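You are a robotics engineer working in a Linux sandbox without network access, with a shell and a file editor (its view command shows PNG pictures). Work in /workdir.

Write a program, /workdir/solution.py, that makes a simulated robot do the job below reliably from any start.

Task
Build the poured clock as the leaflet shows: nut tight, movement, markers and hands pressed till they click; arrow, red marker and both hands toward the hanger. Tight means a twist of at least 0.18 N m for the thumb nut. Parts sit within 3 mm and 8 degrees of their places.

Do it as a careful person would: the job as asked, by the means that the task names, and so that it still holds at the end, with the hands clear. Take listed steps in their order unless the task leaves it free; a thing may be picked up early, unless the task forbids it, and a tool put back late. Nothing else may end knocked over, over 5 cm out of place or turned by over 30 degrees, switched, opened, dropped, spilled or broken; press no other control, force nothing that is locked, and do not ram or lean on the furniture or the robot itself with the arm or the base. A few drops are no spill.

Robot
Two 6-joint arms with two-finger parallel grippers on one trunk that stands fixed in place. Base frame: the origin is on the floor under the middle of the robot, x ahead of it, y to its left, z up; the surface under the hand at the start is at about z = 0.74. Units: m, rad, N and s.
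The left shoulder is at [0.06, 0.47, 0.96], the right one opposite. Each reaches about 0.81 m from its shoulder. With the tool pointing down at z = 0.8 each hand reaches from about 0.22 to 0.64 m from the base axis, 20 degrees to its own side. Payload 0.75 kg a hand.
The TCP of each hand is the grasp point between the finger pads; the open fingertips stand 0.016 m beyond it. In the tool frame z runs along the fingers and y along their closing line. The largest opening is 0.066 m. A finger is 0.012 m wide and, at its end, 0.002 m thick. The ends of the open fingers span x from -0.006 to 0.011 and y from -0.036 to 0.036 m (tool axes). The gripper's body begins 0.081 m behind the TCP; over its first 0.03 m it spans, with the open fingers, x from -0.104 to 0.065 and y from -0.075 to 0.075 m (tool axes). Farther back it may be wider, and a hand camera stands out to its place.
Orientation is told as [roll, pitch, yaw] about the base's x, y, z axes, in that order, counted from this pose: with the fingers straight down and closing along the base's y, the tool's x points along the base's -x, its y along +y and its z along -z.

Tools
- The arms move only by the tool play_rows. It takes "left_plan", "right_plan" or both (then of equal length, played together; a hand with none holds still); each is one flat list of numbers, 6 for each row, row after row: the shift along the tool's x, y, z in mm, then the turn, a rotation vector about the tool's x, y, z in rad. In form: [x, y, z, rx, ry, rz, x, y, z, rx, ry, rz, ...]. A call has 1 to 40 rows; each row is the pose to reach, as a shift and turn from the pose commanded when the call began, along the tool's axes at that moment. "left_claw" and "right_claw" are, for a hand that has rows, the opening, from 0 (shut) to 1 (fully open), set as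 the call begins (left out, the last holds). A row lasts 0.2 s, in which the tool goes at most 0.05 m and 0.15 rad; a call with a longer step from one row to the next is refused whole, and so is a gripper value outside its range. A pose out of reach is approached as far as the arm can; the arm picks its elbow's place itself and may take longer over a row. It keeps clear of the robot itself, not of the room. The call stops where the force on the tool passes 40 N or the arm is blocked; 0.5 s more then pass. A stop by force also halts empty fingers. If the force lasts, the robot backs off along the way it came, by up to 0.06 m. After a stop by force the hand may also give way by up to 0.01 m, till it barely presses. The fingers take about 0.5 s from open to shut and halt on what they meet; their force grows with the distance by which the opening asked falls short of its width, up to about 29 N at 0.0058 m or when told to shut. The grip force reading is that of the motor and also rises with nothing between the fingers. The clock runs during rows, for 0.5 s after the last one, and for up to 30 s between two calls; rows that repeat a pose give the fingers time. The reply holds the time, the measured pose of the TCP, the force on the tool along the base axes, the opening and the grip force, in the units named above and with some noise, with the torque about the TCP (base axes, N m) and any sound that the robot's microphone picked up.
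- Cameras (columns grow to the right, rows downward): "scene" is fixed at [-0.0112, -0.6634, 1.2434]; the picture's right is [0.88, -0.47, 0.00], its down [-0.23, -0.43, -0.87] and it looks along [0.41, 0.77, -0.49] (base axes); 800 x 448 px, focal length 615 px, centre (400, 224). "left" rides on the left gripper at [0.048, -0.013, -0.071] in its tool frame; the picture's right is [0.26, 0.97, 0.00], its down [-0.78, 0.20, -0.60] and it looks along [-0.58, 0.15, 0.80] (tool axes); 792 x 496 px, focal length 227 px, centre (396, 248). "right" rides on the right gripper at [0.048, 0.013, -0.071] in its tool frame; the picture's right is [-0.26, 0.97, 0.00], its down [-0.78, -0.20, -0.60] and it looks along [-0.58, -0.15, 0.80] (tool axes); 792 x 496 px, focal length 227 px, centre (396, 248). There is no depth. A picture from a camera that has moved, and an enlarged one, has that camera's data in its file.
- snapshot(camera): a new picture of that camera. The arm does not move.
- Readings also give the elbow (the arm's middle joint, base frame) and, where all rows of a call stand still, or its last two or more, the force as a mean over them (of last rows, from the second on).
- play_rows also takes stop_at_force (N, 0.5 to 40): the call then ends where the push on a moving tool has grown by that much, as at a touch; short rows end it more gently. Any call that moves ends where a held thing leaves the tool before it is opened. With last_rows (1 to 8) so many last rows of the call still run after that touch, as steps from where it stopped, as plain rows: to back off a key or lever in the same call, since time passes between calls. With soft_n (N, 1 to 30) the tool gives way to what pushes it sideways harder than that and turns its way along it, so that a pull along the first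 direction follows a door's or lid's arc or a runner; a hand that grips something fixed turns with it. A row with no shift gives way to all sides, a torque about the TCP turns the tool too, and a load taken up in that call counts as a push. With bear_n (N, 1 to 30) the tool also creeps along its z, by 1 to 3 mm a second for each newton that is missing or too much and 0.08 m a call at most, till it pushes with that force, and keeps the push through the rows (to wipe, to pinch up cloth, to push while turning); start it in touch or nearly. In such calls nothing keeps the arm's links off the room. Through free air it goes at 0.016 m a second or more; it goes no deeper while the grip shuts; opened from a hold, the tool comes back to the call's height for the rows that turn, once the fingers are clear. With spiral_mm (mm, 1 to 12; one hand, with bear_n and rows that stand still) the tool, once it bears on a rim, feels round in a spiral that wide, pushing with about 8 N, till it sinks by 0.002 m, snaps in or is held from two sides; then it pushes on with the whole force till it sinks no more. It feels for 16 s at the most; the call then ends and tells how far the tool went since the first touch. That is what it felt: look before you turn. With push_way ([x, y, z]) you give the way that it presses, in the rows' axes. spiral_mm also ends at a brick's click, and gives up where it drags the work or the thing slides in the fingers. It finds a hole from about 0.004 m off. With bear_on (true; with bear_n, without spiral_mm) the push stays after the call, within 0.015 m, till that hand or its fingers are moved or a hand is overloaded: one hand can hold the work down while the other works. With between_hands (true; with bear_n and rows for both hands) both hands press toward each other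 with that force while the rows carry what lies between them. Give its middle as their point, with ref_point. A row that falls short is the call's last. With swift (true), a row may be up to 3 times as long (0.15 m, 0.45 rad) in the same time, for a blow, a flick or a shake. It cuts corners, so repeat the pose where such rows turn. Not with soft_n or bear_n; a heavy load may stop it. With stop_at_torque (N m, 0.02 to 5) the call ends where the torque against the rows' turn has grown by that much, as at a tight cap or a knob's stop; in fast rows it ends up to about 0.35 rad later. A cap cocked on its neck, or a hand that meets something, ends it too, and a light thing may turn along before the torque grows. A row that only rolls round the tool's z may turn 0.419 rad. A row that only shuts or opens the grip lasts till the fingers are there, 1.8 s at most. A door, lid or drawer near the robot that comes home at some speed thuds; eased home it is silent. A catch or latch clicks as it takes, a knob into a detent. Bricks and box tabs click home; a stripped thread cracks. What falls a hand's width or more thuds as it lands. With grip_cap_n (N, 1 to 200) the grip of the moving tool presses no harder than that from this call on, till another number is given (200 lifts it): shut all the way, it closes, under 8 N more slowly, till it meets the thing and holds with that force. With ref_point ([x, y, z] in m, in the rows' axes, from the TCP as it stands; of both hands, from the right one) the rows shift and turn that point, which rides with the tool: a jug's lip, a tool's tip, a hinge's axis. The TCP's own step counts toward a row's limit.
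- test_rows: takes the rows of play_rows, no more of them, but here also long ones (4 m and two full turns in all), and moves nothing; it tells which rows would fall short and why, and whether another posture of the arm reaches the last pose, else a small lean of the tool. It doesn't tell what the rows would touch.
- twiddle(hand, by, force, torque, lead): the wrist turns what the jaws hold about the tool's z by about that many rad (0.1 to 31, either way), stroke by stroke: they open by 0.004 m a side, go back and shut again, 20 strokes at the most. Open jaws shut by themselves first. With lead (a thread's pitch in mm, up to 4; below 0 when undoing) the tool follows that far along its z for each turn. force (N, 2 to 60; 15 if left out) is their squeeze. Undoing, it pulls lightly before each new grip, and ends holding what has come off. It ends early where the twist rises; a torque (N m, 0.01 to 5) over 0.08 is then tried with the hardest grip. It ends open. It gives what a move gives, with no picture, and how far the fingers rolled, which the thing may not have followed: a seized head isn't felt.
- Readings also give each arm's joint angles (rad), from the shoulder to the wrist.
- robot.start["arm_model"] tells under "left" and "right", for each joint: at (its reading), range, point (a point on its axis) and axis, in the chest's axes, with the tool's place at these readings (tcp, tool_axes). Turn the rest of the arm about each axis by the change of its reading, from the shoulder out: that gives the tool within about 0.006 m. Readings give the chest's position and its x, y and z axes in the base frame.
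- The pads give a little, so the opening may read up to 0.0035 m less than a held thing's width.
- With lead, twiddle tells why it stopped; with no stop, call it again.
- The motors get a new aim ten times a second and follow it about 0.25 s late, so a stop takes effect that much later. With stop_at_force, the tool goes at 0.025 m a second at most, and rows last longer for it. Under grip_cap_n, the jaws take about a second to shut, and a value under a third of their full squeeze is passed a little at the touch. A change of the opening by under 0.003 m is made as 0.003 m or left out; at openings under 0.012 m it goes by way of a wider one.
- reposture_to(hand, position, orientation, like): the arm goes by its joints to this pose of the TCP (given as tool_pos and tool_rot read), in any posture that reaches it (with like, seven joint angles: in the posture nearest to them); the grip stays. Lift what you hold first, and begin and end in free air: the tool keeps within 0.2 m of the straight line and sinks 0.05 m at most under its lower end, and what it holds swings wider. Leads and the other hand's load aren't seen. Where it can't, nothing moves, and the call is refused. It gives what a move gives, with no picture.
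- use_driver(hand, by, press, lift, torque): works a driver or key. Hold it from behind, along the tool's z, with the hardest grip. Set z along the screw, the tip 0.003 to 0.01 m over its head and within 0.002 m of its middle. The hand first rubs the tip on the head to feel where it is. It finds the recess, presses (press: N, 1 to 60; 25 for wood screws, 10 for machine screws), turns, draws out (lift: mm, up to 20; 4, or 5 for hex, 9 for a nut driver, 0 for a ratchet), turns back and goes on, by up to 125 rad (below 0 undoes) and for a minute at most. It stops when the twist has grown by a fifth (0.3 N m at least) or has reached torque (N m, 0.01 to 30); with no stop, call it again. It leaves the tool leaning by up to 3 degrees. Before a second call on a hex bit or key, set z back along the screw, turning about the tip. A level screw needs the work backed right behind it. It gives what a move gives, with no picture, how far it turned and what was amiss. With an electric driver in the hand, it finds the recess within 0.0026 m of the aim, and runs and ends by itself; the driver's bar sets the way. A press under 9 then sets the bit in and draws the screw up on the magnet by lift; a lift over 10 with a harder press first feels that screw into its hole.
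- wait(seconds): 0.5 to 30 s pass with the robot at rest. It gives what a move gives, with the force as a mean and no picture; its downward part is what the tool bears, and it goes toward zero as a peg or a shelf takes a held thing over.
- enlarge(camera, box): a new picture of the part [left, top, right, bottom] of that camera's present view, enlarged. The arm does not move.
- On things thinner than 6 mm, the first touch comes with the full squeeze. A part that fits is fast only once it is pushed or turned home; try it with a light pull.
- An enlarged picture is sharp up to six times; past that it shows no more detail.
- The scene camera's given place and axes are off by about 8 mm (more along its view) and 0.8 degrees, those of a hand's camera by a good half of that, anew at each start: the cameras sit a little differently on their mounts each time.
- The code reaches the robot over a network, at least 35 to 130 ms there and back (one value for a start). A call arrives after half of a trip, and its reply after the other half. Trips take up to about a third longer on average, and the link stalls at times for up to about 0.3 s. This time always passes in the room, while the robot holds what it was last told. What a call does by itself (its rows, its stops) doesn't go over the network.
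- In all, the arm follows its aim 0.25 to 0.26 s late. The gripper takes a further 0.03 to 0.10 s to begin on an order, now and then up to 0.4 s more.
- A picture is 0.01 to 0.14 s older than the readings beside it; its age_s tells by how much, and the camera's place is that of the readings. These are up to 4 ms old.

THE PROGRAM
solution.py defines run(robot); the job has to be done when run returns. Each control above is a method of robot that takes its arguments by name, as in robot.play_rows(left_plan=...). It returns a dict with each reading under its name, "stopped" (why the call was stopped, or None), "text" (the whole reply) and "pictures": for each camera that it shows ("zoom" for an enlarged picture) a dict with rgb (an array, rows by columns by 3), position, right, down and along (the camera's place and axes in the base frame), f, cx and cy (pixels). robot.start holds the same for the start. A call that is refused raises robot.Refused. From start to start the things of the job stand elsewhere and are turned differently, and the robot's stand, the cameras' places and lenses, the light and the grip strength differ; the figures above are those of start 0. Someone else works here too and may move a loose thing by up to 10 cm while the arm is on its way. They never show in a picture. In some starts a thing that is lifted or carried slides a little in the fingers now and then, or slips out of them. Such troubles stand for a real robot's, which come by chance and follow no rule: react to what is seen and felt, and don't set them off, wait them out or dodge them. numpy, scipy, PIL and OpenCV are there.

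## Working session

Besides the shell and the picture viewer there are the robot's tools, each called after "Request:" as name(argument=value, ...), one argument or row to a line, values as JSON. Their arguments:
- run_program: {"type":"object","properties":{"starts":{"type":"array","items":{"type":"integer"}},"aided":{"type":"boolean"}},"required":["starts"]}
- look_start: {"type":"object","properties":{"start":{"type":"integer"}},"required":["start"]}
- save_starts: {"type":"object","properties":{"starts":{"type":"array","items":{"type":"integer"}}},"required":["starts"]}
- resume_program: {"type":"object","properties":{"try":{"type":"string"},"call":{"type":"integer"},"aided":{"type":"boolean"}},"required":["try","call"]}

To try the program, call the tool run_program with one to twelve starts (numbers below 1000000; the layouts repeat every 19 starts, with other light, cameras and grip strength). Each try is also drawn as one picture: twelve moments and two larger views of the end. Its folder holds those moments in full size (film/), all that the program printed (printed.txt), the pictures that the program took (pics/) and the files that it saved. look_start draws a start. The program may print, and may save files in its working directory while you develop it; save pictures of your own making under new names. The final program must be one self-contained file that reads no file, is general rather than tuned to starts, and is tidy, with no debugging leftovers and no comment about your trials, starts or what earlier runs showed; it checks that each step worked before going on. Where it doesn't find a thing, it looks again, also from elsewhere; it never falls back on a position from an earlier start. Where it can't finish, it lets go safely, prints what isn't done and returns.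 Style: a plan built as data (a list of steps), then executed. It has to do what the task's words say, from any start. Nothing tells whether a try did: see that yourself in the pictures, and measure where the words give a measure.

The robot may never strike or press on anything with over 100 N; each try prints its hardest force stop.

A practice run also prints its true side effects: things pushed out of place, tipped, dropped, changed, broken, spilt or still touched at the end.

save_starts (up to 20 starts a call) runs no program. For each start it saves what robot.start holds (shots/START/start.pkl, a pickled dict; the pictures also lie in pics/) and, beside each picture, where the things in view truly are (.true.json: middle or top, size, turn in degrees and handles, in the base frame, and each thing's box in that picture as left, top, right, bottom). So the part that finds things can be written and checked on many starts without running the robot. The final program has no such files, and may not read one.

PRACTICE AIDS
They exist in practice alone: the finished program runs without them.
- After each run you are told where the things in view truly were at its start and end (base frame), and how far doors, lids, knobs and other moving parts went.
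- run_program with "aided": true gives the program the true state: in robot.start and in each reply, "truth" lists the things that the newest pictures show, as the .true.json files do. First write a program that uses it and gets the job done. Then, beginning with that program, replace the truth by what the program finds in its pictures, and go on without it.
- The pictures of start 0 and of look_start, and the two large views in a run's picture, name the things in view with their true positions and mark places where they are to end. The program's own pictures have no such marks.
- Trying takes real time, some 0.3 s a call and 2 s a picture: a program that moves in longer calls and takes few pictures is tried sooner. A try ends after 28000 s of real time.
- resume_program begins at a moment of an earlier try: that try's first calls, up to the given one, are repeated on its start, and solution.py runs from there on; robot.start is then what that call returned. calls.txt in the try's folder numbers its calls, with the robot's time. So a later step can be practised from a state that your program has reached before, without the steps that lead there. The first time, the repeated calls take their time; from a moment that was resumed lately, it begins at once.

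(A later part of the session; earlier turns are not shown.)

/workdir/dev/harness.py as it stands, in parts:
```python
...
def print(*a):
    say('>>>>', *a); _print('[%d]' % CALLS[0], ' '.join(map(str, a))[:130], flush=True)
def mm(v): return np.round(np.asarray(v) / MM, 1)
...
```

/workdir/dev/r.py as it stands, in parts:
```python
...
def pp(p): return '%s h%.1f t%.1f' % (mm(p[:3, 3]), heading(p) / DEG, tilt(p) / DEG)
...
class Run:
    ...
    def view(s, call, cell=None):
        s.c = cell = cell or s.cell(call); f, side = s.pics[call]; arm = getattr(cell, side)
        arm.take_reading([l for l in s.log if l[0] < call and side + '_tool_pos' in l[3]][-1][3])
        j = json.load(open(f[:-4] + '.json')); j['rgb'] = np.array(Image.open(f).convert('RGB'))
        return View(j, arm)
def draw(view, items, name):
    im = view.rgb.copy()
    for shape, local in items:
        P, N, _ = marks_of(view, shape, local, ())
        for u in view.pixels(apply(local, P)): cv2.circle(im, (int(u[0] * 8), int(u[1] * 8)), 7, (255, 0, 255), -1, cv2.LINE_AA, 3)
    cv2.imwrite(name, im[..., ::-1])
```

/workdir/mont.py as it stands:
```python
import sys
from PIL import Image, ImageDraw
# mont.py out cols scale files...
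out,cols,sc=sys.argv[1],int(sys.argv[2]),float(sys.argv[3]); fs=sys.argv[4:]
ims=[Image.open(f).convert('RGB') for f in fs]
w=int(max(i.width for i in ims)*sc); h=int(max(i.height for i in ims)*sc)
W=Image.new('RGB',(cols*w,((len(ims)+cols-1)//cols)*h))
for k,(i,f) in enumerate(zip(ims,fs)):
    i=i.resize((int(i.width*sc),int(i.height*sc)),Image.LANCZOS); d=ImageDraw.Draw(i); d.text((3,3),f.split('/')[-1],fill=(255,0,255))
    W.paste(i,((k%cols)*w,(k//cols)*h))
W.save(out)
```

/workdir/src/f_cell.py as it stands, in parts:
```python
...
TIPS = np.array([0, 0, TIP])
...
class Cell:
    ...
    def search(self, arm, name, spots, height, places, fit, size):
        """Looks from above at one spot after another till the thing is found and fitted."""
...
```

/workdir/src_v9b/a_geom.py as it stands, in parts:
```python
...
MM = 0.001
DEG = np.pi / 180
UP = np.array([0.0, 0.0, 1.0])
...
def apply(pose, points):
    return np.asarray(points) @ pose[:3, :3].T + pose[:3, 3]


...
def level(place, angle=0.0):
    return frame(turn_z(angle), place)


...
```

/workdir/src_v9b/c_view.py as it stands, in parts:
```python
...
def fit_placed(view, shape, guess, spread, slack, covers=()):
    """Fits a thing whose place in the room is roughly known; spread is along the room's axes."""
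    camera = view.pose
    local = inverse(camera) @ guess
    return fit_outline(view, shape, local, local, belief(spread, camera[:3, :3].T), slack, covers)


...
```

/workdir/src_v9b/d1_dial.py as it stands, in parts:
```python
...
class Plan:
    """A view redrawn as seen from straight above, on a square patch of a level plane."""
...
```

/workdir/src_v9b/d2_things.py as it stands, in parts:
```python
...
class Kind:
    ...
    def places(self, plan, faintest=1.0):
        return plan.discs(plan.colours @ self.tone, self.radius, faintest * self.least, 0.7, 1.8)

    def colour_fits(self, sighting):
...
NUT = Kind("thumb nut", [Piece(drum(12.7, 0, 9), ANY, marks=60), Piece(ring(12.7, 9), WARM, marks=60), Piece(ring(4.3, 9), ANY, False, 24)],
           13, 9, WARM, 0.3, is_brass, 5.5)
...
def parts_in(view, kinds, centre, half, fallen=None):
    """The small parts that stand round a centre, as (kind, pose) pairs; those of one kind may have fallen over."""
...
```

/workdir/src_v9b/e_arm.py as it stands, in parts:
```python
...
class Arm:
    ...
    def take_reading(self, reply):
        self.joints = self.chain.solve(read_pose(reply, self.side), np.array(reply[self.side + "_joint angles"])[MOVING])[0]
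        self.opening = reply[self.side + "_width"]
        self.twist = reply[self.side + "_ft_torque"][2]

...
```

```bash
cd /workdir && awk '/STEP 21/{p=1} p' runs/060_start122/log.txt | grep -v 'out of reach' | cut -c1-190 | head -64
```

```text
[537 672s] ==== STEP 21 press on the hour hand
[537 672s]    hold left pitch 28 first -26 last 3 cost 3.6
[541 678s]    located [453.1 -63.4 746.8] h-2.2 t0.0 moved [ 6.8  2.6 -0.3] 
[545 682s]    take [ 0.1 -0.3  0.3] mm [-0.5 -0.3 -0.1] deg F[2.9, -3.9, 0.0] w16.0
[547 684s]     refit [-0.7 -0.1 -0.2] mm [ 0.3 -0.2 -0.1] deg q0.89 n77
[547 684s]     dial [328.5 173.1 773. ] h25.4 t0.3 | [-0.5 -0.4  0.2] mm [0.1 0.1 0. ] deg n196
[548 686s]       lined    [ 1.2 -1.7 20.4] tilt 1.1 h0.2 F[-0.6, 1.9, 0.4] w16.0
[549 687s]       lower 4  [-0.3  1.  11.5] tilt 0.3 h0.2 F[-0.4, -0.1, 3.3] w16.0
[549 687s]     PECK hour hand True
[551 688s]       lined    [ 0.5 -0.6 11.6] tilt 0.7 h0.2 F[0.8, -0.8, -2.2] w16.0
[552 689s]       lower 4  [-0.5  0.5  5.6] tilt 0.3 h0.1 F[0.4, -0.6, 3.0] w16.0
[552 689s]     PECK hour hand True
[553 691s]       push 20  [-3.1  1.9  3.9] tilt 0.9 h0.3 F[1.1, -3.7, -4.8] w16.0
[554 693s]    !! play_rows snap None
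[554 693s]       push 28  [-4.8  4.5  0.8] tilt 1.7 h1.0 F[2.4, -2.1, -7.6] w15.6
[558 698s]     dial [327.8 178.7 772.7] h23.2 t0.3 | [-0.7  5.6 -0.2] mm [-0.2 -0.1 -2.3] deg n328
[558 698s]    HAND hour hand amiss -4.0 clear 4.5
[558 698s] ==== STEP 22 press on the minute hand
[558 698s]    hold left pitch 0 first -161 last -134 cost inf
[558 698s]    hold right pitch 28 first 19 last 46 cost 5.5
[558 698s]    hold left pitch 0 first 1 last 1 cost 0.2
[562 705s]    located [ 444.3 -130.8  744.1] h-4.0 t0.0 moved [ 1.3 -0.5 -0.6] 
[567 709s]    take [0.1 0.2 0.5] mm [-0.1  0.4 -0.2] deg F[0.4, 0.3, 0.3] w12.5
[571 715s]    put down [311.7 139.9 772.7] h23.2 t0.3
[575 723s]    located [314.3 141.8 772.6] h23.5 t0.0 moved [ 2.5  1.9 -0.2] 
[579 726s]    take [ 0.2 -0.2 -0.5] mm [ 0.1 -0.1 -0.2] deg F[-1.8, 2.4, -0.3] w12.5
[581 728s]     refit [ 0.1 -0.   0.6] mm [ 0.5 -0.2 -0.2] deg q0.91 n62
[581 728s]     dial [327.3 178.5 773.1] h23.2 t0.3 | [-0.4 -0.2  0.4] mm [0. 0. 0.] deg n167
[584 731s]       lined    [ 1.5 -0.7  9.9] tilt 1.2 h0.0 F[1.9, -2.0, -1.3] w12.5
[585 732s]       lower 4  [-1.1  0.7  4. ] tilt 0.5 h0.2 F[-4.6, 4.8, 7.0] w12.5
[586 733s]       push 8   [-1.1  0.6  3.9] tilt 0.7 h0.2 F[-6.4, 6.9, 13.8] w12.5
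[586 733s]     PECK minute hand True
[587 735s]       push 20  [-1.7  1.2  4.2] tilt 0.8 h0.2 F[-0.7, 3.1, -1.8] w12.5
[588 736s]       push 28  [-1.8  0.9  4.1] tilt 0.9 h0.3 F[1.3, -1.8, -1.3] w12.5
[592 740s]     dial [327.2 178.3 773.3] h23.1 t0.2 | [-0.1 -0.2  0.2] mm [ 0.1  0.1 -0.1] deg n179
[592 740s]    spot minute hand None q0.17 
[592 740s] >>>> press on the minute hand: the minute hand is not in its place
[594 742s]    recovered
[596 744s]     dial [327.8 178.8 772.7] h23.2 t0.2 | [ 0.6  0.5 -0.6] mm [-0.2 -0.2  0. ] deg n313
[598 746s]     dial [327.5 178.3 772.9] h23.2 t0.3 | [-0.4 -0.5  0.1] mm [-0.1  0.1 -0. ] deg n198
[598 746s]    spot minute hand None q0.19 
[601 753s]    survey [0.3272 0.1784 0.744 ] 
[603 764s]    survey [ 0.68   -0.0544  0.744 ] 
[605 768s]    survey [ 0.3    -0.0844  0.744 ] 
[607 772s]    survey [ 0.42   -0.2144  0.744 ] 
[609 776s]    survey [ 0.6    -0.2144  0.744 ] 
[611 780s]    survey [0.52   0.1156 0.744 ] ru(659,250,753)
[613 784s]    survey [ 0.36   -0.0344  0.744 ] ru(659,250,753)
[615 789s]    survey [ 0.53   -0.0344  0.744 ] ru(659,250,753)
[618 794s]    survey [ 0.3317 -0.085   0.744 ] ru(659,250,753)
[620 798s]    survey [0.3272 0.1784 0.744 ] ru(659,250,753)
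[622 808s]    survey [ 0.68   -0.0544  0.744 ] ru(659,250,753)
[622 808s] >>>> press on the minute hand: no minute hand is to be found
[622 808s]    recovered
[625 815s]     dial [328.2 178.9 772.7] h23.2 t0.3 | [ 0.7  0.6 -0.2] mm [-0.1 -0.2  0.1] deg n306
[627 817s]     dial [327.6 178.1 773. ] h23.2 t0.3 | [-0.6 -0.8  0.3] mm [-0.1  0.1 -0.1] deg n217
[627 817s]    spot minute hand None q0.22 
[630 823s]    survey [0.3272 0.1784 0.744 ] ru(659,250,753)
[632 833s]    survey [ 0.3    -0.0844  0.744 ] ru(659,250,753)
[634 837s]    survey [ 0.42   -0.2144  0.744 ] ru(659,250,753)
[636 840s]    survey [ 0.6    -0.2144  0.744 ] ru(659,250,753)
[638 845s]    survey [0.52   0.1156 0.744 ] ru(661,251,752)
[640 849s]    survey [ 0.36   -0.0344  0.744 ] ru(661,251,752)
[642 854s]    survey [ 0.53   -0.0344  0.744 ] ru(661,251,752)
```

```bash
cd /workdir && awk '/STEP 9/{p=1} /STEP 10/{p=0} p' runs/060_start109/log.txt | grep -v 'out of reach' | cut -c1-190 | head -70
```

```text
[206 313s] ==== STEP 9 press on the red marker
[206 313s]    hold right pitch 36 first 90 last 60 cost 3.7
[210 325s]    located [ 343.  -171.8  744.4] h90.0 t0.0 moved [-0.1 -0.6 -1.3] 
[214 329s]    take [ 1.6 -0.2 -0.4] mm [ 0.8 -0.3 -0.2] deg F[4.3, 2.1, -0.1] w16.0
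[216 332s]     refit [-0.2 -0.1 -0.9] mm [ 0.1 -1.1  0. ] deg q0.73 n40
[216 332s]     dial [331.3  83.7 772. ] h27.4 t0.1 | [-0.7 -0.8  2.3] mm [-0.2  0.   2.1] deg n115
[222 342s]     dial [331.4  83.9 770.2] h25.3 t0.3 | [ 0.2  0.2 -1.8] mm [ 0.1  0.2 -2.1] deg n141
[222 342s]    spot red marker None q0.13 
[222 342s] >>>> press on the red marker: the red marker is not in its place
[224 345s]    recovered
[226 347s]     dial [331.2  83.8 769.8] h25.3 t0.2 | [-0.2 -0.2 -0.4] mm [ 0.2  0.1 -0. ] deg n422
[228 350s]     dial [331.5  83.5 770.1] h25.4 t0.1 | [ 0.3 -0.3  0.4] mm [-0.1 -0.2  0.1] deg n113
[228 350s]    spot red marker None q0.09 
[231 356s]    fallen red marker [410.9 124.2 749.1] h-11.0 t31.2 lean -103 q0.75 
[231 356s]    survey [0.402  0.1173 0.744 ] wh(391,-223,748) wh(344,-68,746) wh(343,-119,747) br(394,-120,742) wh(342,-222,748) wh(392,-171,748) ho(507,-147,748) mi(507,-212,742) br(441,-224
[231 356s]    hold left pitch 0 first -50 last -50 cost 0.0
[235 375s]    located [400.8 107.5 770. ] h-50.0 t0.0 moved [ 0.8 -3.1  0.2] 
[239 379s]    take [ 0.2  0.9 -0.6] mm [ 0.8  0.5 -0.3] deg F[-2.3, 0.8, -0.8] w15.5
[240 379s]     refit [-0.9 -0.1 -0.5] mm [ 1.  -1.7  0.3] deg q0.75 n38
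[240 379s]     dial [330.8  83.6 770. ] h25.5 t0.1 | [-0.7  0.1 -0.1] mm [0.  0.2 0.2] deg n96
[245 383s]     dial [330.5  83.5 770.1] h25.6 t0.1 | [-0.3 -0.1  0.1] mm [ 0.  -0.1  0. ] deg n116
[245 383s]    spot red marker None q0.10 
[245 383s] >>>> press on the red marker: the red marker is not in its place
[247 386s]    recovered
[249 387s]     dial [330.5  83.3 769.8] h25.6 t0.2 | [-0.1 -0.2 -0.3] mm [ 0.2  0.1 -0. ] deg n418
[251 389s]     dial [330.7  83.5 770. ] h25.6 t0.1 | [0.2 0.2 0.2] mm [-0.1 -0.1  0. ] deg n115
[251 389s]    spot red marker None q0.14 
[254 396s]    survey [0.4009 0.1172 0.744 ] wh(391,-223,748) wh(344,-68,746) wh(343,-119,747) br(394,-120,742) wh(342,-222,748) wh(392,-171,748) ho(507,-147,748) mi(507,-212,742) br(441,-224
[254 396s]    hold left pitch 0 first 0 last -50 cost 0.1
[257 414s] >>>> press on the red marker: the red marker is no longer where it was
[259 416s]    recovered
[261 419s]     dial [330.2  83.6 769.8] h25.6 t0.2 | [-0.5  0.2 -0.2] mm [ 0.2  0.1 -0. ] deg n420
[263 421s]     dial [330.6  83.6 770.2] h25.6 t0.2 | [ 0.4 -0.1  0.4] mm [-0.1 -0.2  0. ] deg n115
[263 421s]    spot red marker None q0.12 
[266 428s]    fallen red marker [410.4 122.4 749.4] h-21.9 t31.0 lean -101 q0.93 
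[266 428s]    survey [0.4011 0.111  0.744 ] wh(391,-223,748) wh(343,-119,747) br(394,-120,742) wh(342,-222,748) wh(392,-171,748) ho(507,-147,748) mi(507,-212,742) br(441,-224,743) wh(442,-17
[269 446s]    NEAR red marker [401.8 107.3 770.4] h0.8 t1.6 lean 127 q0.94 
[272 449s]    located [401.9 107.4 770.2] h0.3 t1.5 moved [ 0.1  0.1 -0.1] 
[275 452s]    take [-1.1  1.2  0.4] mm [ 0.   0.2 -0.2] deg F[-2.5, 2.4, 1.0] w15.7
[279 457s]    put down [313.2  44.5 770.2] h-6.2 t0.5
[279 457s]    TURNED UP True red marker [401.8 107.3 770.4] h0.8 t1.6 lean 127
[282 464s]    fallen red marker [320.7  49.9 752.3] h3.4 t25.9 lean -89 q0.88 
[282 464s]    survey [0.3132 0.0445 0.744 ] wh(391,-223,748) wh(342,-222,748) wh(392,-171,748) mi(507,-212,742) br(441,-224,743) wh(442,-171,747) ho(504,-146,747) wh(441,-119,746) wh(392,-67
[282 464s]    hold left pitch 0 first -100 last -50 cost 0.1
[285 483s]    located [313.8  44.5 769.6] h-100.0 t0.0 moved [-1.6  0.9 -2.7] 
[289 487s]    take [ 0.3 -1.2  0.4] mm [ 0.1 -0.  -0.2] deg F[1.3, -3.0, 0.3] w15.7
[291 490s]     refit [ 0.  -0.1 -0.1] mm [ 0.3 -0.  -0.1] deg q0.88 n46
[291 490s]     dial [330.2  83.8 770.2] h26.2 t0.1 | [-0.4  0.2  0. ] mm [-0.   0.   0.6] deg n99
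[293 492s]       lined    [ 1.  -1.  11.1] tilt 0.3 h0.0 F[-0.4, -0.4, -1.9] w15.7
[294 493s]       lower 4  [-0.4  0.9  2.9] tilt 0.7 h-0.1 F[-3.6, 4.6, 2.1] w15.7
[294 493s]     PECK red marker True
[295 494s]       push 0   [-0.8  1.4  2.7] tilt 0.9 h-0.1 F[-0.8, 1.3, -2.6] w15.7
[299 497s]     dial [329.8  84.3 770. ] h26.5 t0.1 | [-0.4  0.5 -0.2] mm [-0.1 -0.   0.3] deg n119
[299 497s]    spot red marker [-0.3  0.5  2.2] mm [-0.1  0.1  0.7] deg q0.94 
[299 497s]     PRESS ON left pitch 0 [399.3 119.6 782.2]
[302 500s]       lower    [ 0.4 -0.2  0.4] F[-4.5, 5.2, 5.3] w3.3
[303 502s]    !! play_rows snap None
[303 502s]       push 22  [ 0.4 -0.5 -0.9] F[-0.9, -0.7, -0.7] w3.4
```

```bash
cd /workdir && cat > /tmp/p.py <<'EOF'
import sys
exec(open('/workdir/dev/r.py').read())
out=[]
for a in sys.argv[1:]:
    run, calls = a.split(':')
    R = Run(run)
    out += [R.pics[int(c)][0] for c in calls.split(',')]
print(' '.join(out))
EOF
cp /tmp/p.py dev/p.py; python3 mont.py pics/m.png 3 0.66 $(python3 dev/p.py 060_start105:128,142 060_start122:581,592,598,601)
```

```text
(no output)
```

View /workdir/pics/m.png

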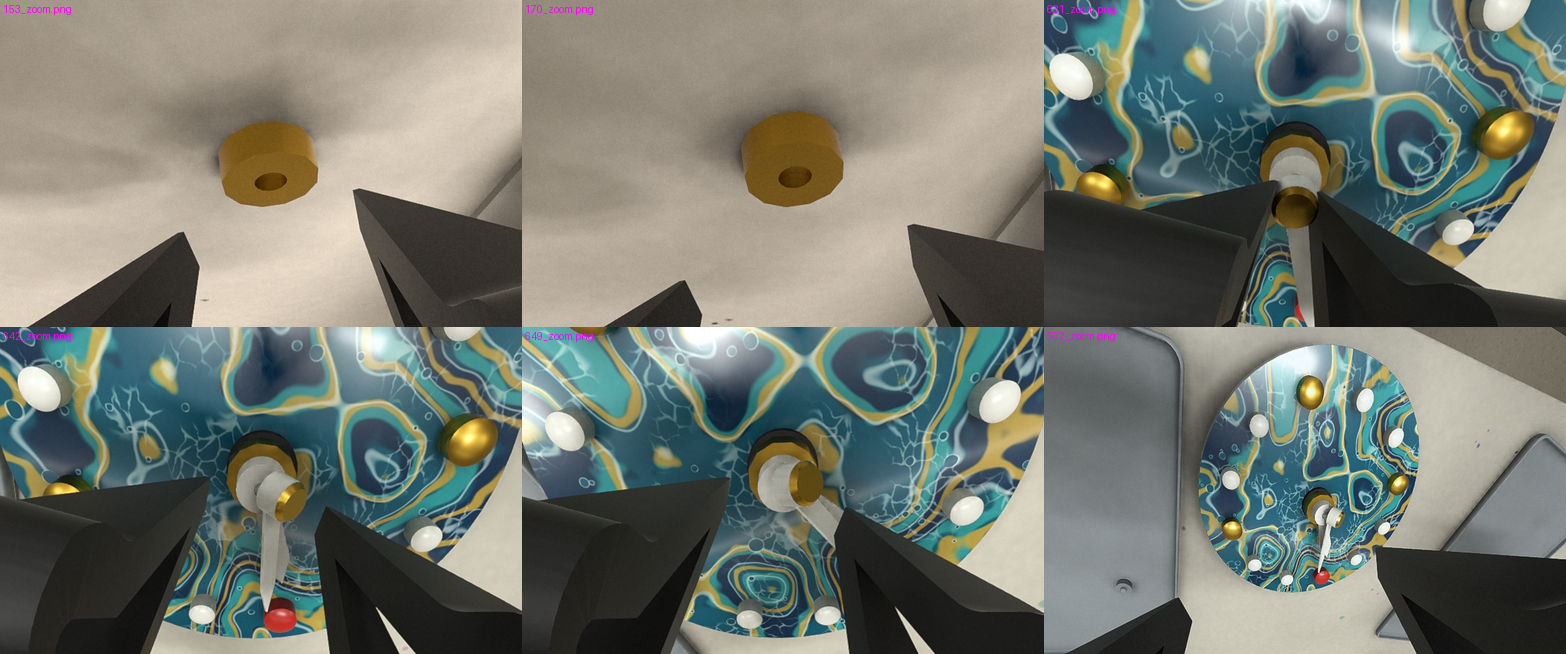

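```bash
cd /workdir && cat > /tmp/s.py <<'EOF'
import glob,re,collections
H=collections.defaultdict(list)
for f in sorted(glob.glob('/workdir/runs/0[456][0-9]_start*/log.txt')):
    if f.split('/')[-2][:3] not in ('045','046','054','059','060'): continue
    L=open(f).read().split('\n')
    for i,l in enumerate(L):
        m=re.search(r'PECK (.*) True',l)
        if not m: continue
        if any('PECK' in x for x in L[i+1:i+4]): continue
        h=float(re.search(r'\[\s*(\S+)\s+(\S+)\s+(\S+?)\s*\] tilt',L[i-1]).group(3))
        rest=[]
        for x in L[i+1:]:
            if 'STEP' in x or 'PECK' in x: break
            rest.append(x)
        t='\n'.join(rest)
        bad='>>>>' in t
        pressed=t.count('PRESS ON')
        H[m.group(1)].append((h,bad,pressed,f.split('/')[-2]))
for k,v in H.items():
    print(k,len(v),collections.Counter(round(h*2)/2 for h,*_ in v).most_common())
    print('   bad',[(h,n) for h,b,p,n in v if b])
    print('   extra presses',[(h,p,n) for h,b,p,n in v if p>(0 if 'hand' in k else 1)])
EOF
python3 /tmp/s.py; sed -n '/^def marks_of/,/^def fit_placed/p' src/c_view.py | head -120
```

```text
hour hand 39 [(5.5, 9), (5.0, 8), (2.0, 6), (1.5, 6), (4.0, 3), (9.5, 3), (6.0, 2), (3.5, 1), (4.5, 1)]
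   bad [(1.8, '045_start52'), (4.9, '054_start78')]
   extra presses [(5.2, 1, '059_start103')]
minute hand 35 [(2.0, 12), (2.5, 5), (0.5, 5), (3.0, 4), (0.0, 3), (1.5, 3), (1.0, 2), (4.0, 1)]
   bad [(1.8, '045_start52'), (2.0, '046_start52'), (1.8, '054_start76'), (2.4, '054_start77'), (2.4, '054_start80'), (2.7, '054_start81'), (0.3, '054_start82'), (2.8, '054_start83'), (2.2, '054_start84'), (2.6, '054_start85'), (-0.1, '054_start86'), (0.5, '054_start87'), (2.3, '059_start103'), (2.1, '059_start88'), (0.3, '059_start89'), (1.5, '059_start90'), (1.7, '059_start91'), (1.1, '059_start92'), (2.9, '059_start93'), (1.8, '059_start94'), (0.5, '059_start95'), (0.0, '059_start96'), (2.0, '059_start97'), (2.0, '059_start98'), (0.2, '060_start100'), (2.8, '060_start101'), (3.0, '060_start102'), (0.4, '060_start104'), (1.2, '060_start106'), (2.2, '060_start107'), (2.2, '060_start108'), (2.1, '060_start109'), (1.5, '060_start110'), (3.9, '060_start122'), (2.1, '060_start99')]
   extra presses [(0.5, 1, '059_start95')]
red marker 34 [(1.5, 10), (1.0, 10), (2.0, 5), (3.0, 4), (2.5, 4), (0.5, 1)]
   bad []
   extra presses []
brass marker 102 [(1.5, 29), (2.0, 19), (1.0, 18), (3.0, 15), (2.5, 12), (0.5, 8), (-0.5, 1)]
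   bad []
   extra presses []
white marker 272 [(2.0, 81), (1.5, 61), (2.5, 46), (3.0, 43), (1.0, 19), (0.5, 16), (0.0, 3), (4.0, 2), (3.5, 1)]
   bad []
   extra presses [(1.9, 2, '054_start76'), (2.1, 2, '054_start85')]
def marks_of(view, shape, pose, covers):
    """The visible marks of a shape whose pose in the camera's frame is given."""
    marks = []
    covers = [(loop, 2.0) for loop in covers]
    for piece in reversed(shape):
        points, normals, loop = piece.outline(view, pose)
        if len(points):
            seen = apply(pose, points)
            keep = view.shows(seen)
            if piece.keep:
                keep &= piece.keep(points / MM)
            for cover, margin in covers:
                keep &= outside_by(cover, view.pixels(seen)) > margin
            marks.append((points[keep], normals[keep], np.tile(piece.tone, (keep.sum(), 1))))
        if piece.solid:
            covers.append((loop, 1.0))
    return [np.vstack(column) for column in zip(*marks)]


def loops_of(view, shape, pose):
    """The outlines of a thing's solid pieces, for use as covers."""
    return [piece.outline(view, pose)[2] for piece in shape if piece.solid]


def pixel_rates(view, pose, points):
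    """How the points' pixels change with a nudge of the pose (camera's frame)."""
    seen = apply(pose, points)
    x, y, z = seen.T
    rates = view.focal / z[:, None, None] * np.stack([np.c_[z / z, 0 * z, -x / z], np.c_[0 * z, z / z, -y / z]], 1)
    return np.concatenate([rates, np.cross((seen - pose[:3, 3])[:, None], rates)], 2)


def belief(spread, axes=np.eye(3)):
    """Information matrix for standard deviations (mm, then degrees) along the given axes."""
    turned = in_axes(axes)
    return turned @ np.diag(1 / (np.array(spread) * np.repeat([MM, DEG], 3)) ** 2) @ turned.T


class Sighting:
    """A thing as found in a view: its pose in the camera's frame, how sure and how well it fits."""

    def __init__(self, view, local, information, quality, count):
        self.view, self.local, self.information = view, local, information
        self.quality, self.count = quality, count

    @property
    def pose(self):
        return self.view.pose @ self.local

    @property
    def in_hand(self):
        return self.view.arm.mount @ self.local


def fit_outline(view, shape, start, expected, prior, slack, covers=()):
    """Moves a shape (camera's frame) till its outline lies on the picture's edges."""
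    pose, data = start, np.zeros((6, 6))
    reach = max(slack * view.focal / max(start[2, 3], 0.03), 2.0)
    least = max(1.5, 0.25 * MM * view.focal / max(start[2, 3], 0.03))
    for last_round in range(-8, 1):
        points, normals, tones = marks_of(view, shape, pose, covers)
        if len(points) < 8:
            return Sighting(view, pose, data, 0.0, 0)
        pixels = view.pixels(apply(pose, points))
        offsets, strength = view.edges(pixels, normals, reach, tones)
        found = pixels + offsets[:, None] * normals
        trust = np.clip((strength - 0.02) / 0.1, 0, 1)
        for _ in range(3):
            miss = ((found - view.pixels(apply(pose, points))) * normals).sum(1)
            rates = (pixel_rates(view, pose, points) * normals[:, :, None]).sum(1)
            weight = trust / (1 + (miss / (0.4 * reach)) ** 2) ** 2 / (0.5 * reach) ** 2
            data = rates.T @ (rates * weight[:, None])
            pose = nudged(pose, np.linalg.solve(data + prior, rates.T @ (weight * miss) + prior @ gap(pose, expected)))
        if reach <= least and last_round > -5:
            break
        reach = max(reach * 0.6, least)
    good = (np.abs(miss) < 0.6 * least) & (strength > 0.04)
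    return Sighting(view, pose, data, good.mean(), int(good.sum()))


def fit_points(view, points, pixels, start, prior, blur):
    """The pose that puts the points on the pixels, its information matrix and which points agree."""
    pose = start
    for spread in blur * np.array([20, 10, 5, 2.5, 1.5, 1, 1]):
        miss = pixels - view.pixels(apply(pose, points))
        rates = pixel_rates(view, pose, points).reshape(-1, 6)
        weight = np.repeat(1 / (1 + (length(miss) / (2 * spread)) ** 2) ** 2 / blur ** 2, 2)
        data = rates.T @ (rates * weight[:, None])
        pose = nudged(pose, np.linalg.solve(data + prior, rates.T @ (weight * miss.ravel()) + prior @ gap(pose, start)))
    return pose, data, length(miss) < 3 * blur


def fit_placed(view, shape, guess, spread, slack, covers=()):
```

```bash
cd /workdir && cat > /tmp/t.py <<'EOF'
exec(open('/workdir/dev/r.py').read())
R=Run('060_start105')
for call in (128,142):
    v=R.view(call)
    g=level([0.7208,-0.24,0.741]) if call==128 else level([0.7253,-0.2377,0.738])
    k=NUT
    s=fit_placed(v,k.shape,g,[4,4,3,1,1,10],4*MM); print(pp(s.pose),s.quality,s.count)
    s=fit_placed(v,k.shape,s.pose,[2,2,2,.7,.7,6],1.2*MM); print(pp(s.pose),s.quality,s.count,k.colour_fits(s))
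    draw(v,[(k.shape,s.local)],'/workdir/pics/d%d.png'%call)
    for shape in (k.shape[:1],k.shape[:2],[k.hull]):
        s=fit_placed(v,shape,g,[4,4,3,1,1,10],4*MM);s=fit_placed(v,shape,s.pose,[2,2,2,.7,.7,6],1.2*MM); print('  ',pp(s.pose),s.quality,s.count)
R=Run('060_start109'); print([l for l in R.log if l[0] in (214,215)][-1][3]['right_tool_pos'], [l for l in R.log if l[0] ==214][-1][3]['right_tool_pos'])
EOF
python3 /tmp/t.py; grep -E '^\[21[4-9] ' runs/060_start109/log.txt | cut -c1-250; python3 mont.py pics/m.png 2 0.8 pics/d128.png pics/d142.png
```

```text
[ 725.9 -237.3  737.9] h1.0 t0.5 0.7563025210084033 90
[ 726.  -237.2  737.8] h0.4 t0.4 0.7394957983193278 88 True
   [ 725.8 -237.2  738. ] h5.3 t0.7 0.8666666666666667 52
   [ 725.9 -237.3  737.9] h1.8 t0.5 0.6526315789473685 62
   [ 725.8 -237.3  738. ] h1.8 t0.6 0.8 64
[ 726.  -237.4  737.4] h-1.3 t0.2 0.7094017094017094 83
[ 725.9 -237.5  737.4] h-1.1 t0.3 0.6837606837606838 80 True
   [ 725.9 -237.5  737.4] h-0.0 t0.3 0.7833333333333333 47
   [ 725.9 -237.4  737.4] h-0.7 t0.3 0.6021505376344086 56
   [ 725.6 -237.5  737.6] h0.6 t0.7 0.875 70
[0.3911, 0.1221, 0.7906] [0.3297, -0.1678, 0.757]
[214 329s]    take [ 1.6 -0.2 -0.4] mm [ 0.8 -0.3 -0.2] deg F[4.3, 2.1, -0.1] w16.0
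[216 332s]     refit [-0.2 -0.1 -0.9] mm [ 0.1 -1.1  0. ] deg q0.73 n40
[216 332s]     dial [331.3  83.7 772. ] h27.4 t0.1 | [-0.7 -0.8  2.3] mm [-0.2  0.   2.1] deg n115
```

View /workdir/pics/m.png

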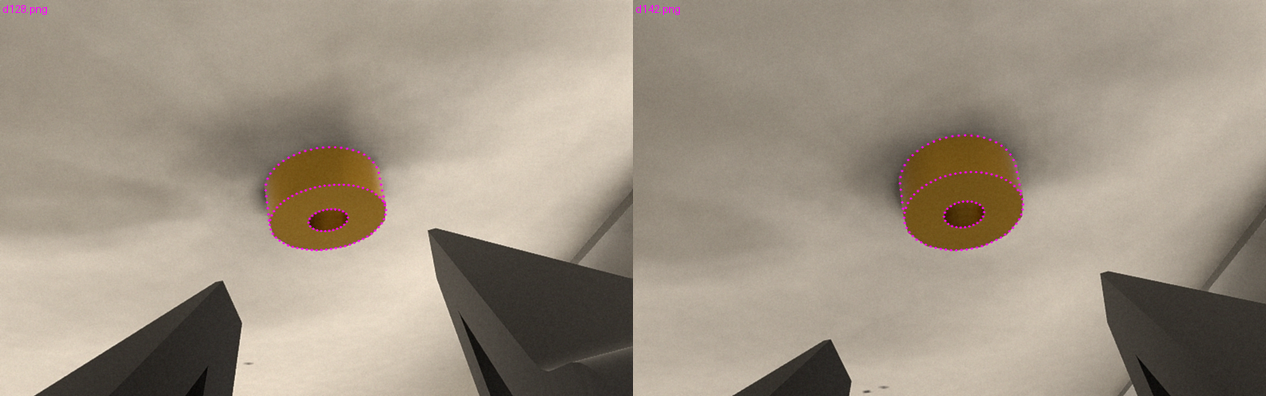

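```bash
cd /workdir && grep -E '^\[(124|125|126|138) ' runs/060_start105/log.txt | grep -oE '^\[[0-9]+|th\([^)]*\)' | tr '\n' ' '; cat > /tmp/t.py <<'EOF'
exec(open('/workdir/dev/r.py').read())
R=Run('060_start105')
v=R.view(124); print([(k.name,pp(p)) for k,p in parts_in(v,[NUT],np.array([0.53,-0.2317,0.744]),0.2)])
g0=parts_in(v,[NUT],np.array([0.53,-0.2317,0.744]),0.2)[0][1]
v=R.view(128)
k=NUT
for h in (0,20,40):
    g=level(g0[:3,3],h*DEG)
    s=fit_placed(v,k.shape,g,[4,4,3,1,1,10],4*MM); print(pp(s.pose),s.quality,s.count)
    s=fit_placed(v,k.shape,s.pose,[2,2,2,.7,.7,6],1.2*MM); print(pp(s.pose),s.quality,s.count,k.colour_fits(s))
plan=Plan(v,g0[:3,3]+11*MM*UP,0.03,1.25*MM); print(k.places(plan))
for top in k.places(plan):
    g=level(top-k.height*UP)
    s=fit_placed(v,k.shape,g,[4,4,3,1,1,10],4*MM); print(pp(s.pose),s.quality,s.count)
    s=fit_placed(v,k.shape,s.pose,[2,2,2,.7,.7,6],1.2*MM); print(pp(s.pose),s.quality,s.count,k.colour_fits(s))
EOF
python3 /tmp/t.py; sed -n '/^class Plan/,/^class Piece/p' src/c_view.py; sed -n '/^def fit_placed/,$p' src/c_view.py
```

```text
[124 th(720,-240,744) [126 [138 th(726,-240,737) [('thumb nut', '[ 720.8 -240.   744.8] h17.4 t0.0')]
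[ 719.3 -239.3  746.5] h-0.2 t0.2 0.15126050420168066 18
[ 719.  -239.4  746.7] h0.2 t0.4 0.16806722689075632 20 False
[ 719.1 -239.3  746.8] h23.0 t0.3 0.15126050420168066 18
[ 719.5 -239.1  746.7] h23.5 t0.2 0.13559322033898305 16 False
[ 719.1 -239.3  746.7] h40.9 t0.4 0.12605042016806722 15
[ 719.4 -239.2  746.6] h40.3 t0.5 0.15966386554621848 19 False
[[ 0.7071 -0.2412  0.7558]]
[ 707.1 -241.2  748.5] h-0.3 t0.7 0.1694915254237288 20
[ 707.2 -241.2  748.5] h-0.9 t0.6 0.16101694915254236 19 True
def fit_placed(view, shape, guess, spread, slack, covers=()):
    """Fits a thing whose place in the room is roughly known; spread is along the room's axes."""
    camera = view.pose
    local = inverse(camera) @ guess
    return fit_outline(view, shape, local, local, belief(spread, camera[:3, :3].T), slack, covers)


def finger_marks(opening, eye):
    """Points on the fingers' outlines (tool frame), their edges' directions, and points inside."""
    marks = []
    for side in (1, -1):
        near, far, outer = (np.array([x * MM, side * (opening / 2 + out * MM), TIP])
                            for x, out in ((7.7, 0), (-2.2, 0), (7.7, 1.6)))
        lines = [(outer, 0.03 * np.array([0.204, side * 0.427, -1]), 14), (near, outer - near, 2)]
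        if side * (eye[1] - near[1]) > 0.099 * (TIP - eye[2]):
            lines.append((near, 0.03 * np.array([0.204, side * 0.099, -1]), 14))
        else:
            lines += [(near, far - near, 8), (far, 0.03 * np.array([-0.359, side * 0.099, -1]), 14)]
        for start, span, count in lines:
            for share in (np.arange(count) + 0.7) / (count + 0.4):
                marks.append((start + share * span, span, (0.002, side * (opening / 2 + 0.005), 0)))
    return [np.array(column) for column in zip(*marks)]


def find_mount(view, nominal):
    """The camera's true pose on the gripper, from the outlines of the open fingers."""
    points, spans, inner = finger_marks(view.opening, nominal[:3, 3])

    def in_picture(pose):
        pixels = view.pixels(apply(pose, points))
        along = view.pixels(apply(pose, points + 0.01 * spans)) - pixels
        normals = np.c_[along[:, 1], -along[:, 0]] / length(along)[:, None]
        return pixels, normals * np.sign(((pixels - view.pixels(apply(pose, inner))) * normals).sum(1))[:, None]

    def contrast(pose):
        pixels, normals = in_picture(pose)
        return (sample(shade, pixels + 4 * normals) - sample(shade, pixels - 4 * normals)).sum()

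    shade = cv2.GaussianBlur(np.clip(view.image.max(2), 70, 130), (0, 0), 1.5)
    expected = inverse(nominal)
    pose = max((inverse(shifted(nominal, shift)) for shift in np.mgrid[-14:15:2, -14:15:2, -16:17:4].reshape(3, -1).T * MM),
               key=contrast)
    prior = belief([4, 4, 4, 0.3, 0.3, 0.3])
    for reach in (6, 4, 3, 2, 2):
        pixels, normals = in_picture(pose)
        offsets, strength = view.edges(pixels, normals, reach, np.tile(DARK, (len(pixels), 1)))
        found = pixels + offsets[:, None] * normals
        for _ in range(4):
            miss = ((found - view.pixels(apply(pose, points))) * normals).sum(1)
            rates = (pixel_rates(view, pose, points) * normals[:, :, None]).sum(1)
            weight = (strength > 0.15) / (1 + (miss / (0.25 * reach)) ** 2) ** 2 / (0.2 * reach) ** 2
            pose = nudged(pose, np.linalg.solve(rates.T @ (rates * weight[:, None]) + prior,
                                                rates.T @ (weight * miss) + prior @ gap(pose, expected)))
    return inverse(pose), ((np.abs(miss) < 0.6) & (strength > 0.15)).mean()
```

```bash
cd /workdir && for s in 102 110; do awk '/STEP 8/{p=1} /STEP 9/{p=0} p' runs/060_start$s/log.txt | grep -vE ' dial |spot' | cut -c1-220 | tail -9; done; grep -n 'nip' dev/harness.py; cat > /tmp/t.py <<'EOF'
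exec(open('/workdir/dev/r.py').read())
for name in ('060_start102','060_start110','060_start109','059_start90'):
    R=Run(name); a,b=R.steps[8],R.steps[9]
    cell=R.cell(b+1); arm=cell.left; print(name, pp(cell.dial))
    for l in R.log:
        if b-13<l[0]<=b and 'left_tool_pos' in l[3]:
            arm.take_reading(l[3]); p=apply(arm.tool,TIPS)-cell.dial[:3,3]
            pl=np.array(l[2].get('left_plan',[0]*6)).reshape(-1,6)
            print(' ',l[0],l[1][:6],len(pl),'rz%.2f'%pl[-1,5],'j6 %.2f'%arm.joints[5],mm(p),'w',mm(arm.opening),'F',l[3]['left_force'],'T',l[3]['left_ft_torque'][2],l[3].get('heard') or '', 'STOP' if l[3].get('stopped') else '')
EOF
python3 /tmp/t.py
```

```text
[163 228s]    nut [ 0.9 -0.4  9.5] twist -0.04
[170 238s]    nut [ 0.9 -0.3  8.4] twist -0.06
[177 250s]    nut [ 0.7 -0.3  7.3] twist -0.08
[185 261s]    nut [ 0.8 -0.3  6.2] twist -0.06
[192 272s]    nut [ 0.4 -0.3  5. ] twist -0.11
[196 280s]    !! play_rows None stopped in row 23 (left hand): the torque grew by the amount asked; the commanded pose is now the measured one
[200 285s]    nut [ 0.4 -0.2  4.1] twist -0.09
[204 289s]    !! play_rows None stopped in row 3 (left hand): the torque grew by the amount asked; the commanded pose is now the measured one
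[207 292s]    nip True friction 0.08 twists [-0.01, -0.09, -0.12, 0.01, 0.08, -0.26, 0.01, 0.01, 0.5]
[151 225s]    nut [0.7 0.1 9.5] twist -0.04
[159 237s]    nut [0.6 0.1 8.4] twist -0.04
[166 248s]    nut [0.6 0.1 7.3] twist -0.09
[174 260s]    nut [0.7 0.  6.3] twist 0.02
[181 272s]    nut [0.8 0.2 5.1] twist -0.09
[186 284s]    !! play_rows None stopped in row 23 (left hand): the torque grew by the amount asked; the commanded pose is now the measured one
[190 290s]    nut [0.8 0.2 4.1] twist -0.06
[195 295s]    !! play_rows None stopped in row 3 (left hand): the torque grew by the amount asked; the commanded pose is now the measured one
[198 297s]    nip True friction 0.085 twists [-0.06, -0.03, 0.0, 0.0, -0.01, -0.33, 0.07, -0.11, 0.53]
133:after(None, 'nip_up')(lambda r, arm, f: say('   nip', r, 'friction', f, 'twists', [l[3]['left_ft_torque'][2] for l in LOG[-10:] if 'left_ft_torque' in l[3]]))
060_start102 [327.   70.6 773.3] h21.2 t0.3
  198 play_r 1 rz-0.00 j6 -2.64 [1.  0.  4.7] w 35.9 F [-1.6, 2.4, -0.1] T -0.01  
  199 play_r 14 rz-5.39 j6 2.73 [ 1.3 -1.4  4.9] w 35.9 F [-0.2, -0.2, -1.5] T -0.09  
  201 play_r 1 rz-0.01 j6 2.75 [-0.1 -0.1  6.2] w 35.9 F [5.0, -7.6, -4.1] T -0.12  
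  202 play_r 1 rz0.00 j6 2.75 [0.  0.1 6.4] w 23.5 F [5.7, -8.1, -0.7] T 0.01  
  203 play_r 1 rz-0.01 j6 2.76 [0.  0.1 5.2] w 23.5 F [-3.3, 3.7, 17.2] T 0.08  
  204 play_r 23 rz5.50 j6 2.45 [-0.8 -0.5  4.4] w 23.2 F [-1.4, 3.3, -1.2] T -0.26  STOP
  205 repost 1 rz0.00 j6 2.45 [-0.8 -0.5  4.4] w 23.0 F [-2.5, 3.7, 0.9] T 0.01  
  206 play_r 1 rz-0.01 j6 2.45 [-0.6 -0.5  4.3] w 23.0 F [-0.2, 0.9, 19.9] T 0.01  
  207 play_r 1 rz0.10 j6 2.38 [-0.7 -0.3  4.1] w 23.2 F [-3.2, 5.0, 20.1] T 0.5  
  208 play_r 1 rz-0.02 j6 2.37 [-0.8 -0.4  4.3] w 23.2 F [-1.3, 2.5, 2.4] T -0.13  
  209 play_r 1 rz-0.00 j6 2.38 [-0.7 -0.5  4.5] w 36.2 F [-1.5, 2.0, 1.5] T -0.11  
  210 play_r 2 rz0.01 j6 2.38 [ 0.4 -1.7 40.2] w 36.2 F [0.5, 0.6, -4.0] T -0.04  
060_start110 [334.9  67.9 771.5] h27.7 t0.1
  189 play_r 13 rz-5.16 j6 2.75 [ 0.9 -0.7  4.9] w 36.1 F [1.4, -3.5, -1.6] T -0.06  
  191 play_r 1 rz-0.01 j6 2.76 [ 1.  -0.2  8.2] w 36.1 F [4.0, -5.3, -3.6] T -0.03  
  192 play_r 1 rz0.00 j6 2.75 [ 0.9 -0.2  6. ] w 36.1 F [-1.6, 1.8, 1.9] T 0.0  
  193 play_r 1 rz0.00 j6 2.76 [0.9 0.  5.7] w 24.8 F [-0.6, 0.3, 4.0] T 0.0  
  194 play_r 1 rz-0.00 j6 2.76 [1.  0.1 5.7] w 24.8 F [0.4, -0.6, 17.1] T -0.01  
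  195 play_r 23 rz5.50 j6 2.18 [1.9 3.9 4.2] w 23.2 F [-0.1, 0.2, 2.1] T -0.33  STOP
  196 repost 1 rz0.00 j6 2.18 [1.8 3.9 4.3] w 23.2 F [-1.7, 3.1, -3.2] T 0.07  
  197 play_r 1 rz-0.01 j6 2.18 [2.  4.  4.3] w 23.2 F [-2.6, 5.0, 18.0] T -0.11  
  198 play_r 1 rz0.10 j6 2.11 [2.4 4.3 4.3] w 23.2 F [-3.8, 5.0, 17.6] T 0.53  
  199 play_r 1 rz-0.03 j6 2.11 [2.1 4.  4.5] w 23.2 F [-4.2, 4.7, -2.7] T -0.11  
  200 play_r 1 rz0.00 j6 2.11 [1.8 3.7 4.6] w 36.2 F [0.4, -0.1, 0.5] T 0.05  
  201 play_r 2 rz0.00 j6 2.11 [ 2.7  3.1 41.4] w 36.2 F [-0.7, 0.6, -4.7] T -0.04  
060_start109 [331.9  84.5 769.7] h25.3 t0.1
  194 play_r 13 rz-5.08 j6 2.74 [ 0.1 -0.5  6.3] w 36.1 F [-1.6, 2.1, -0.6] T -0.09  
  196 play_r 1 rz-0.00 j6 2.74 [ 0.  -0.6  6.5] w 24.8 F [-1.8, 1.8, -0.1] T -0.1  
  197 play_r 1 rz0.01 j6 2.75 [ 0.3 -0.4  6.6] w 24.8 F [1.2, 0.1, 18.2] T 0.01  
  198 play_r 23 rz5.50 j6 2.35 [0.3 0.9 4.4] w 23.1 F [-0.9, 1.0, -0.1] T -0.31  STOP
  199 repost 1 rz0.00 j6 2.35 [0.2 0.9 4.3] w 23.1 F [2.3, -3.2, -0.4] T 0.18  
  200 play_r 1 rz-0.00 j6 2.35 [0.6 1.1 4.4] w 23.1 F [1.4, -0.5, 20.5] T 0.07  
  201 play_r 1 rz0.10 j6 2.27 [0.7 1.  4.4] w 23.1 F [-3.1, 3.9, 18.6] T 0.42  
  202 play_r 1 rz0.10 j6 2.17 [0.9 1.  4.3] w 23.1 F [-4.8, 7.1, 19.6] T 0.44  
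  203 play_r 1 rz0.10 j6 2.08 [0.9 1.  4.3] w 23.1 F [-4.2, 4.8, 19.1] T 0.45  
  204 play_r 1 rz-0.03 j6 2.07 [0.7 0.8 4.2] w 23.1 F [-1.1, 1.2, -0.6] T -0.23  
  205 play_r 1 rz0.00 j6 2.07 [ 0.7 -0.1  4.6] w 36.1 F [0.8, -1.9, -1.4] T -0.14  
  206 play_r 2 rz0.00 j6 2.07 [ 1.1 -1.4 40.5] w 36.1 F [-0.3, 1.7, -3.7] T 0.08  
059_start90 [333.2  82.4 769.7] h23.9 t0.2
  221 play_r 1 rz-0.01 j6 2.75 [ 0.5 -1.1  6. ] w 36.0 F [1.2, -2.9, -3.5] T -0.07  
  222 play_r 1 rz0.00 j6 2.76 [ 0.7 -1.5  6.5] w 23.2 F [2.6, -3.5, 0.1] T -0.04  
  223 play_r 1 rz0.01 j6 2.76 [ 1.1 -1.2  6.5] w 23.2 F [1.0, -3.4, 17.9] T 0.02  
  224 play_r 23 rz5.50 j6 2.59 [ 1.  -1.   4.7] w 23.0 F [1.7, -1.9, -0.7] T -0.19  STOP
  225 repost 1 rz0.00 j6 2.60 [ 1.  -1.   4.7] w 23.0 F [0.1, -0.8, 0.6] T 0.17  
  226 play_r 1 rz-0.00 j6 2.60 [ 1.3 -0.8  4.9] w 23.0 F [-3.7, 5.3, 19.9] T 0.06  
  227 play_r 1 rz0.10 j6 2.51 [ 1.2 -0.9  4.6] w 23.0 F [-2.8, 3.5, 19.7] T 0.36  
  228 play_r 1 rz0.10 j6 2.41 [ 1.2 -0.9  4.5] w 23.0 F [-2.1, 2.6, 19.5] T 0.39  
  229 play_r 1 rz0.10 j6 2.32 [ 1.  -0.9  4.5] w 23.0 F [-1.8, 0.4, 18.3] T 0.44  
  230 play_r 1 rz0.10 j6 2.22 [ 0.9 -0.8  4.5] w 23.0 F [-1.5, 0.0, 20.6] T 0.47  
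  231 play_r 1 rz-0.03 j6 2.21 [ 0.7 -1.   4.3] w 23.0 F [2.2, -3.5, 2.3] T -0.14  
  232 play_r 1 rz0.00 j6 2.22 [ 1.3 -1.8  4.5] w 36.2 F [2.3, -3.2, -0.6] T -0.03  
  233 play_r 2 rz0.00 j6 2.22 [ 2.9 -4.  39.4] w 36.2 F [-0.5, 1.1, -4.8] T 0.01  
```

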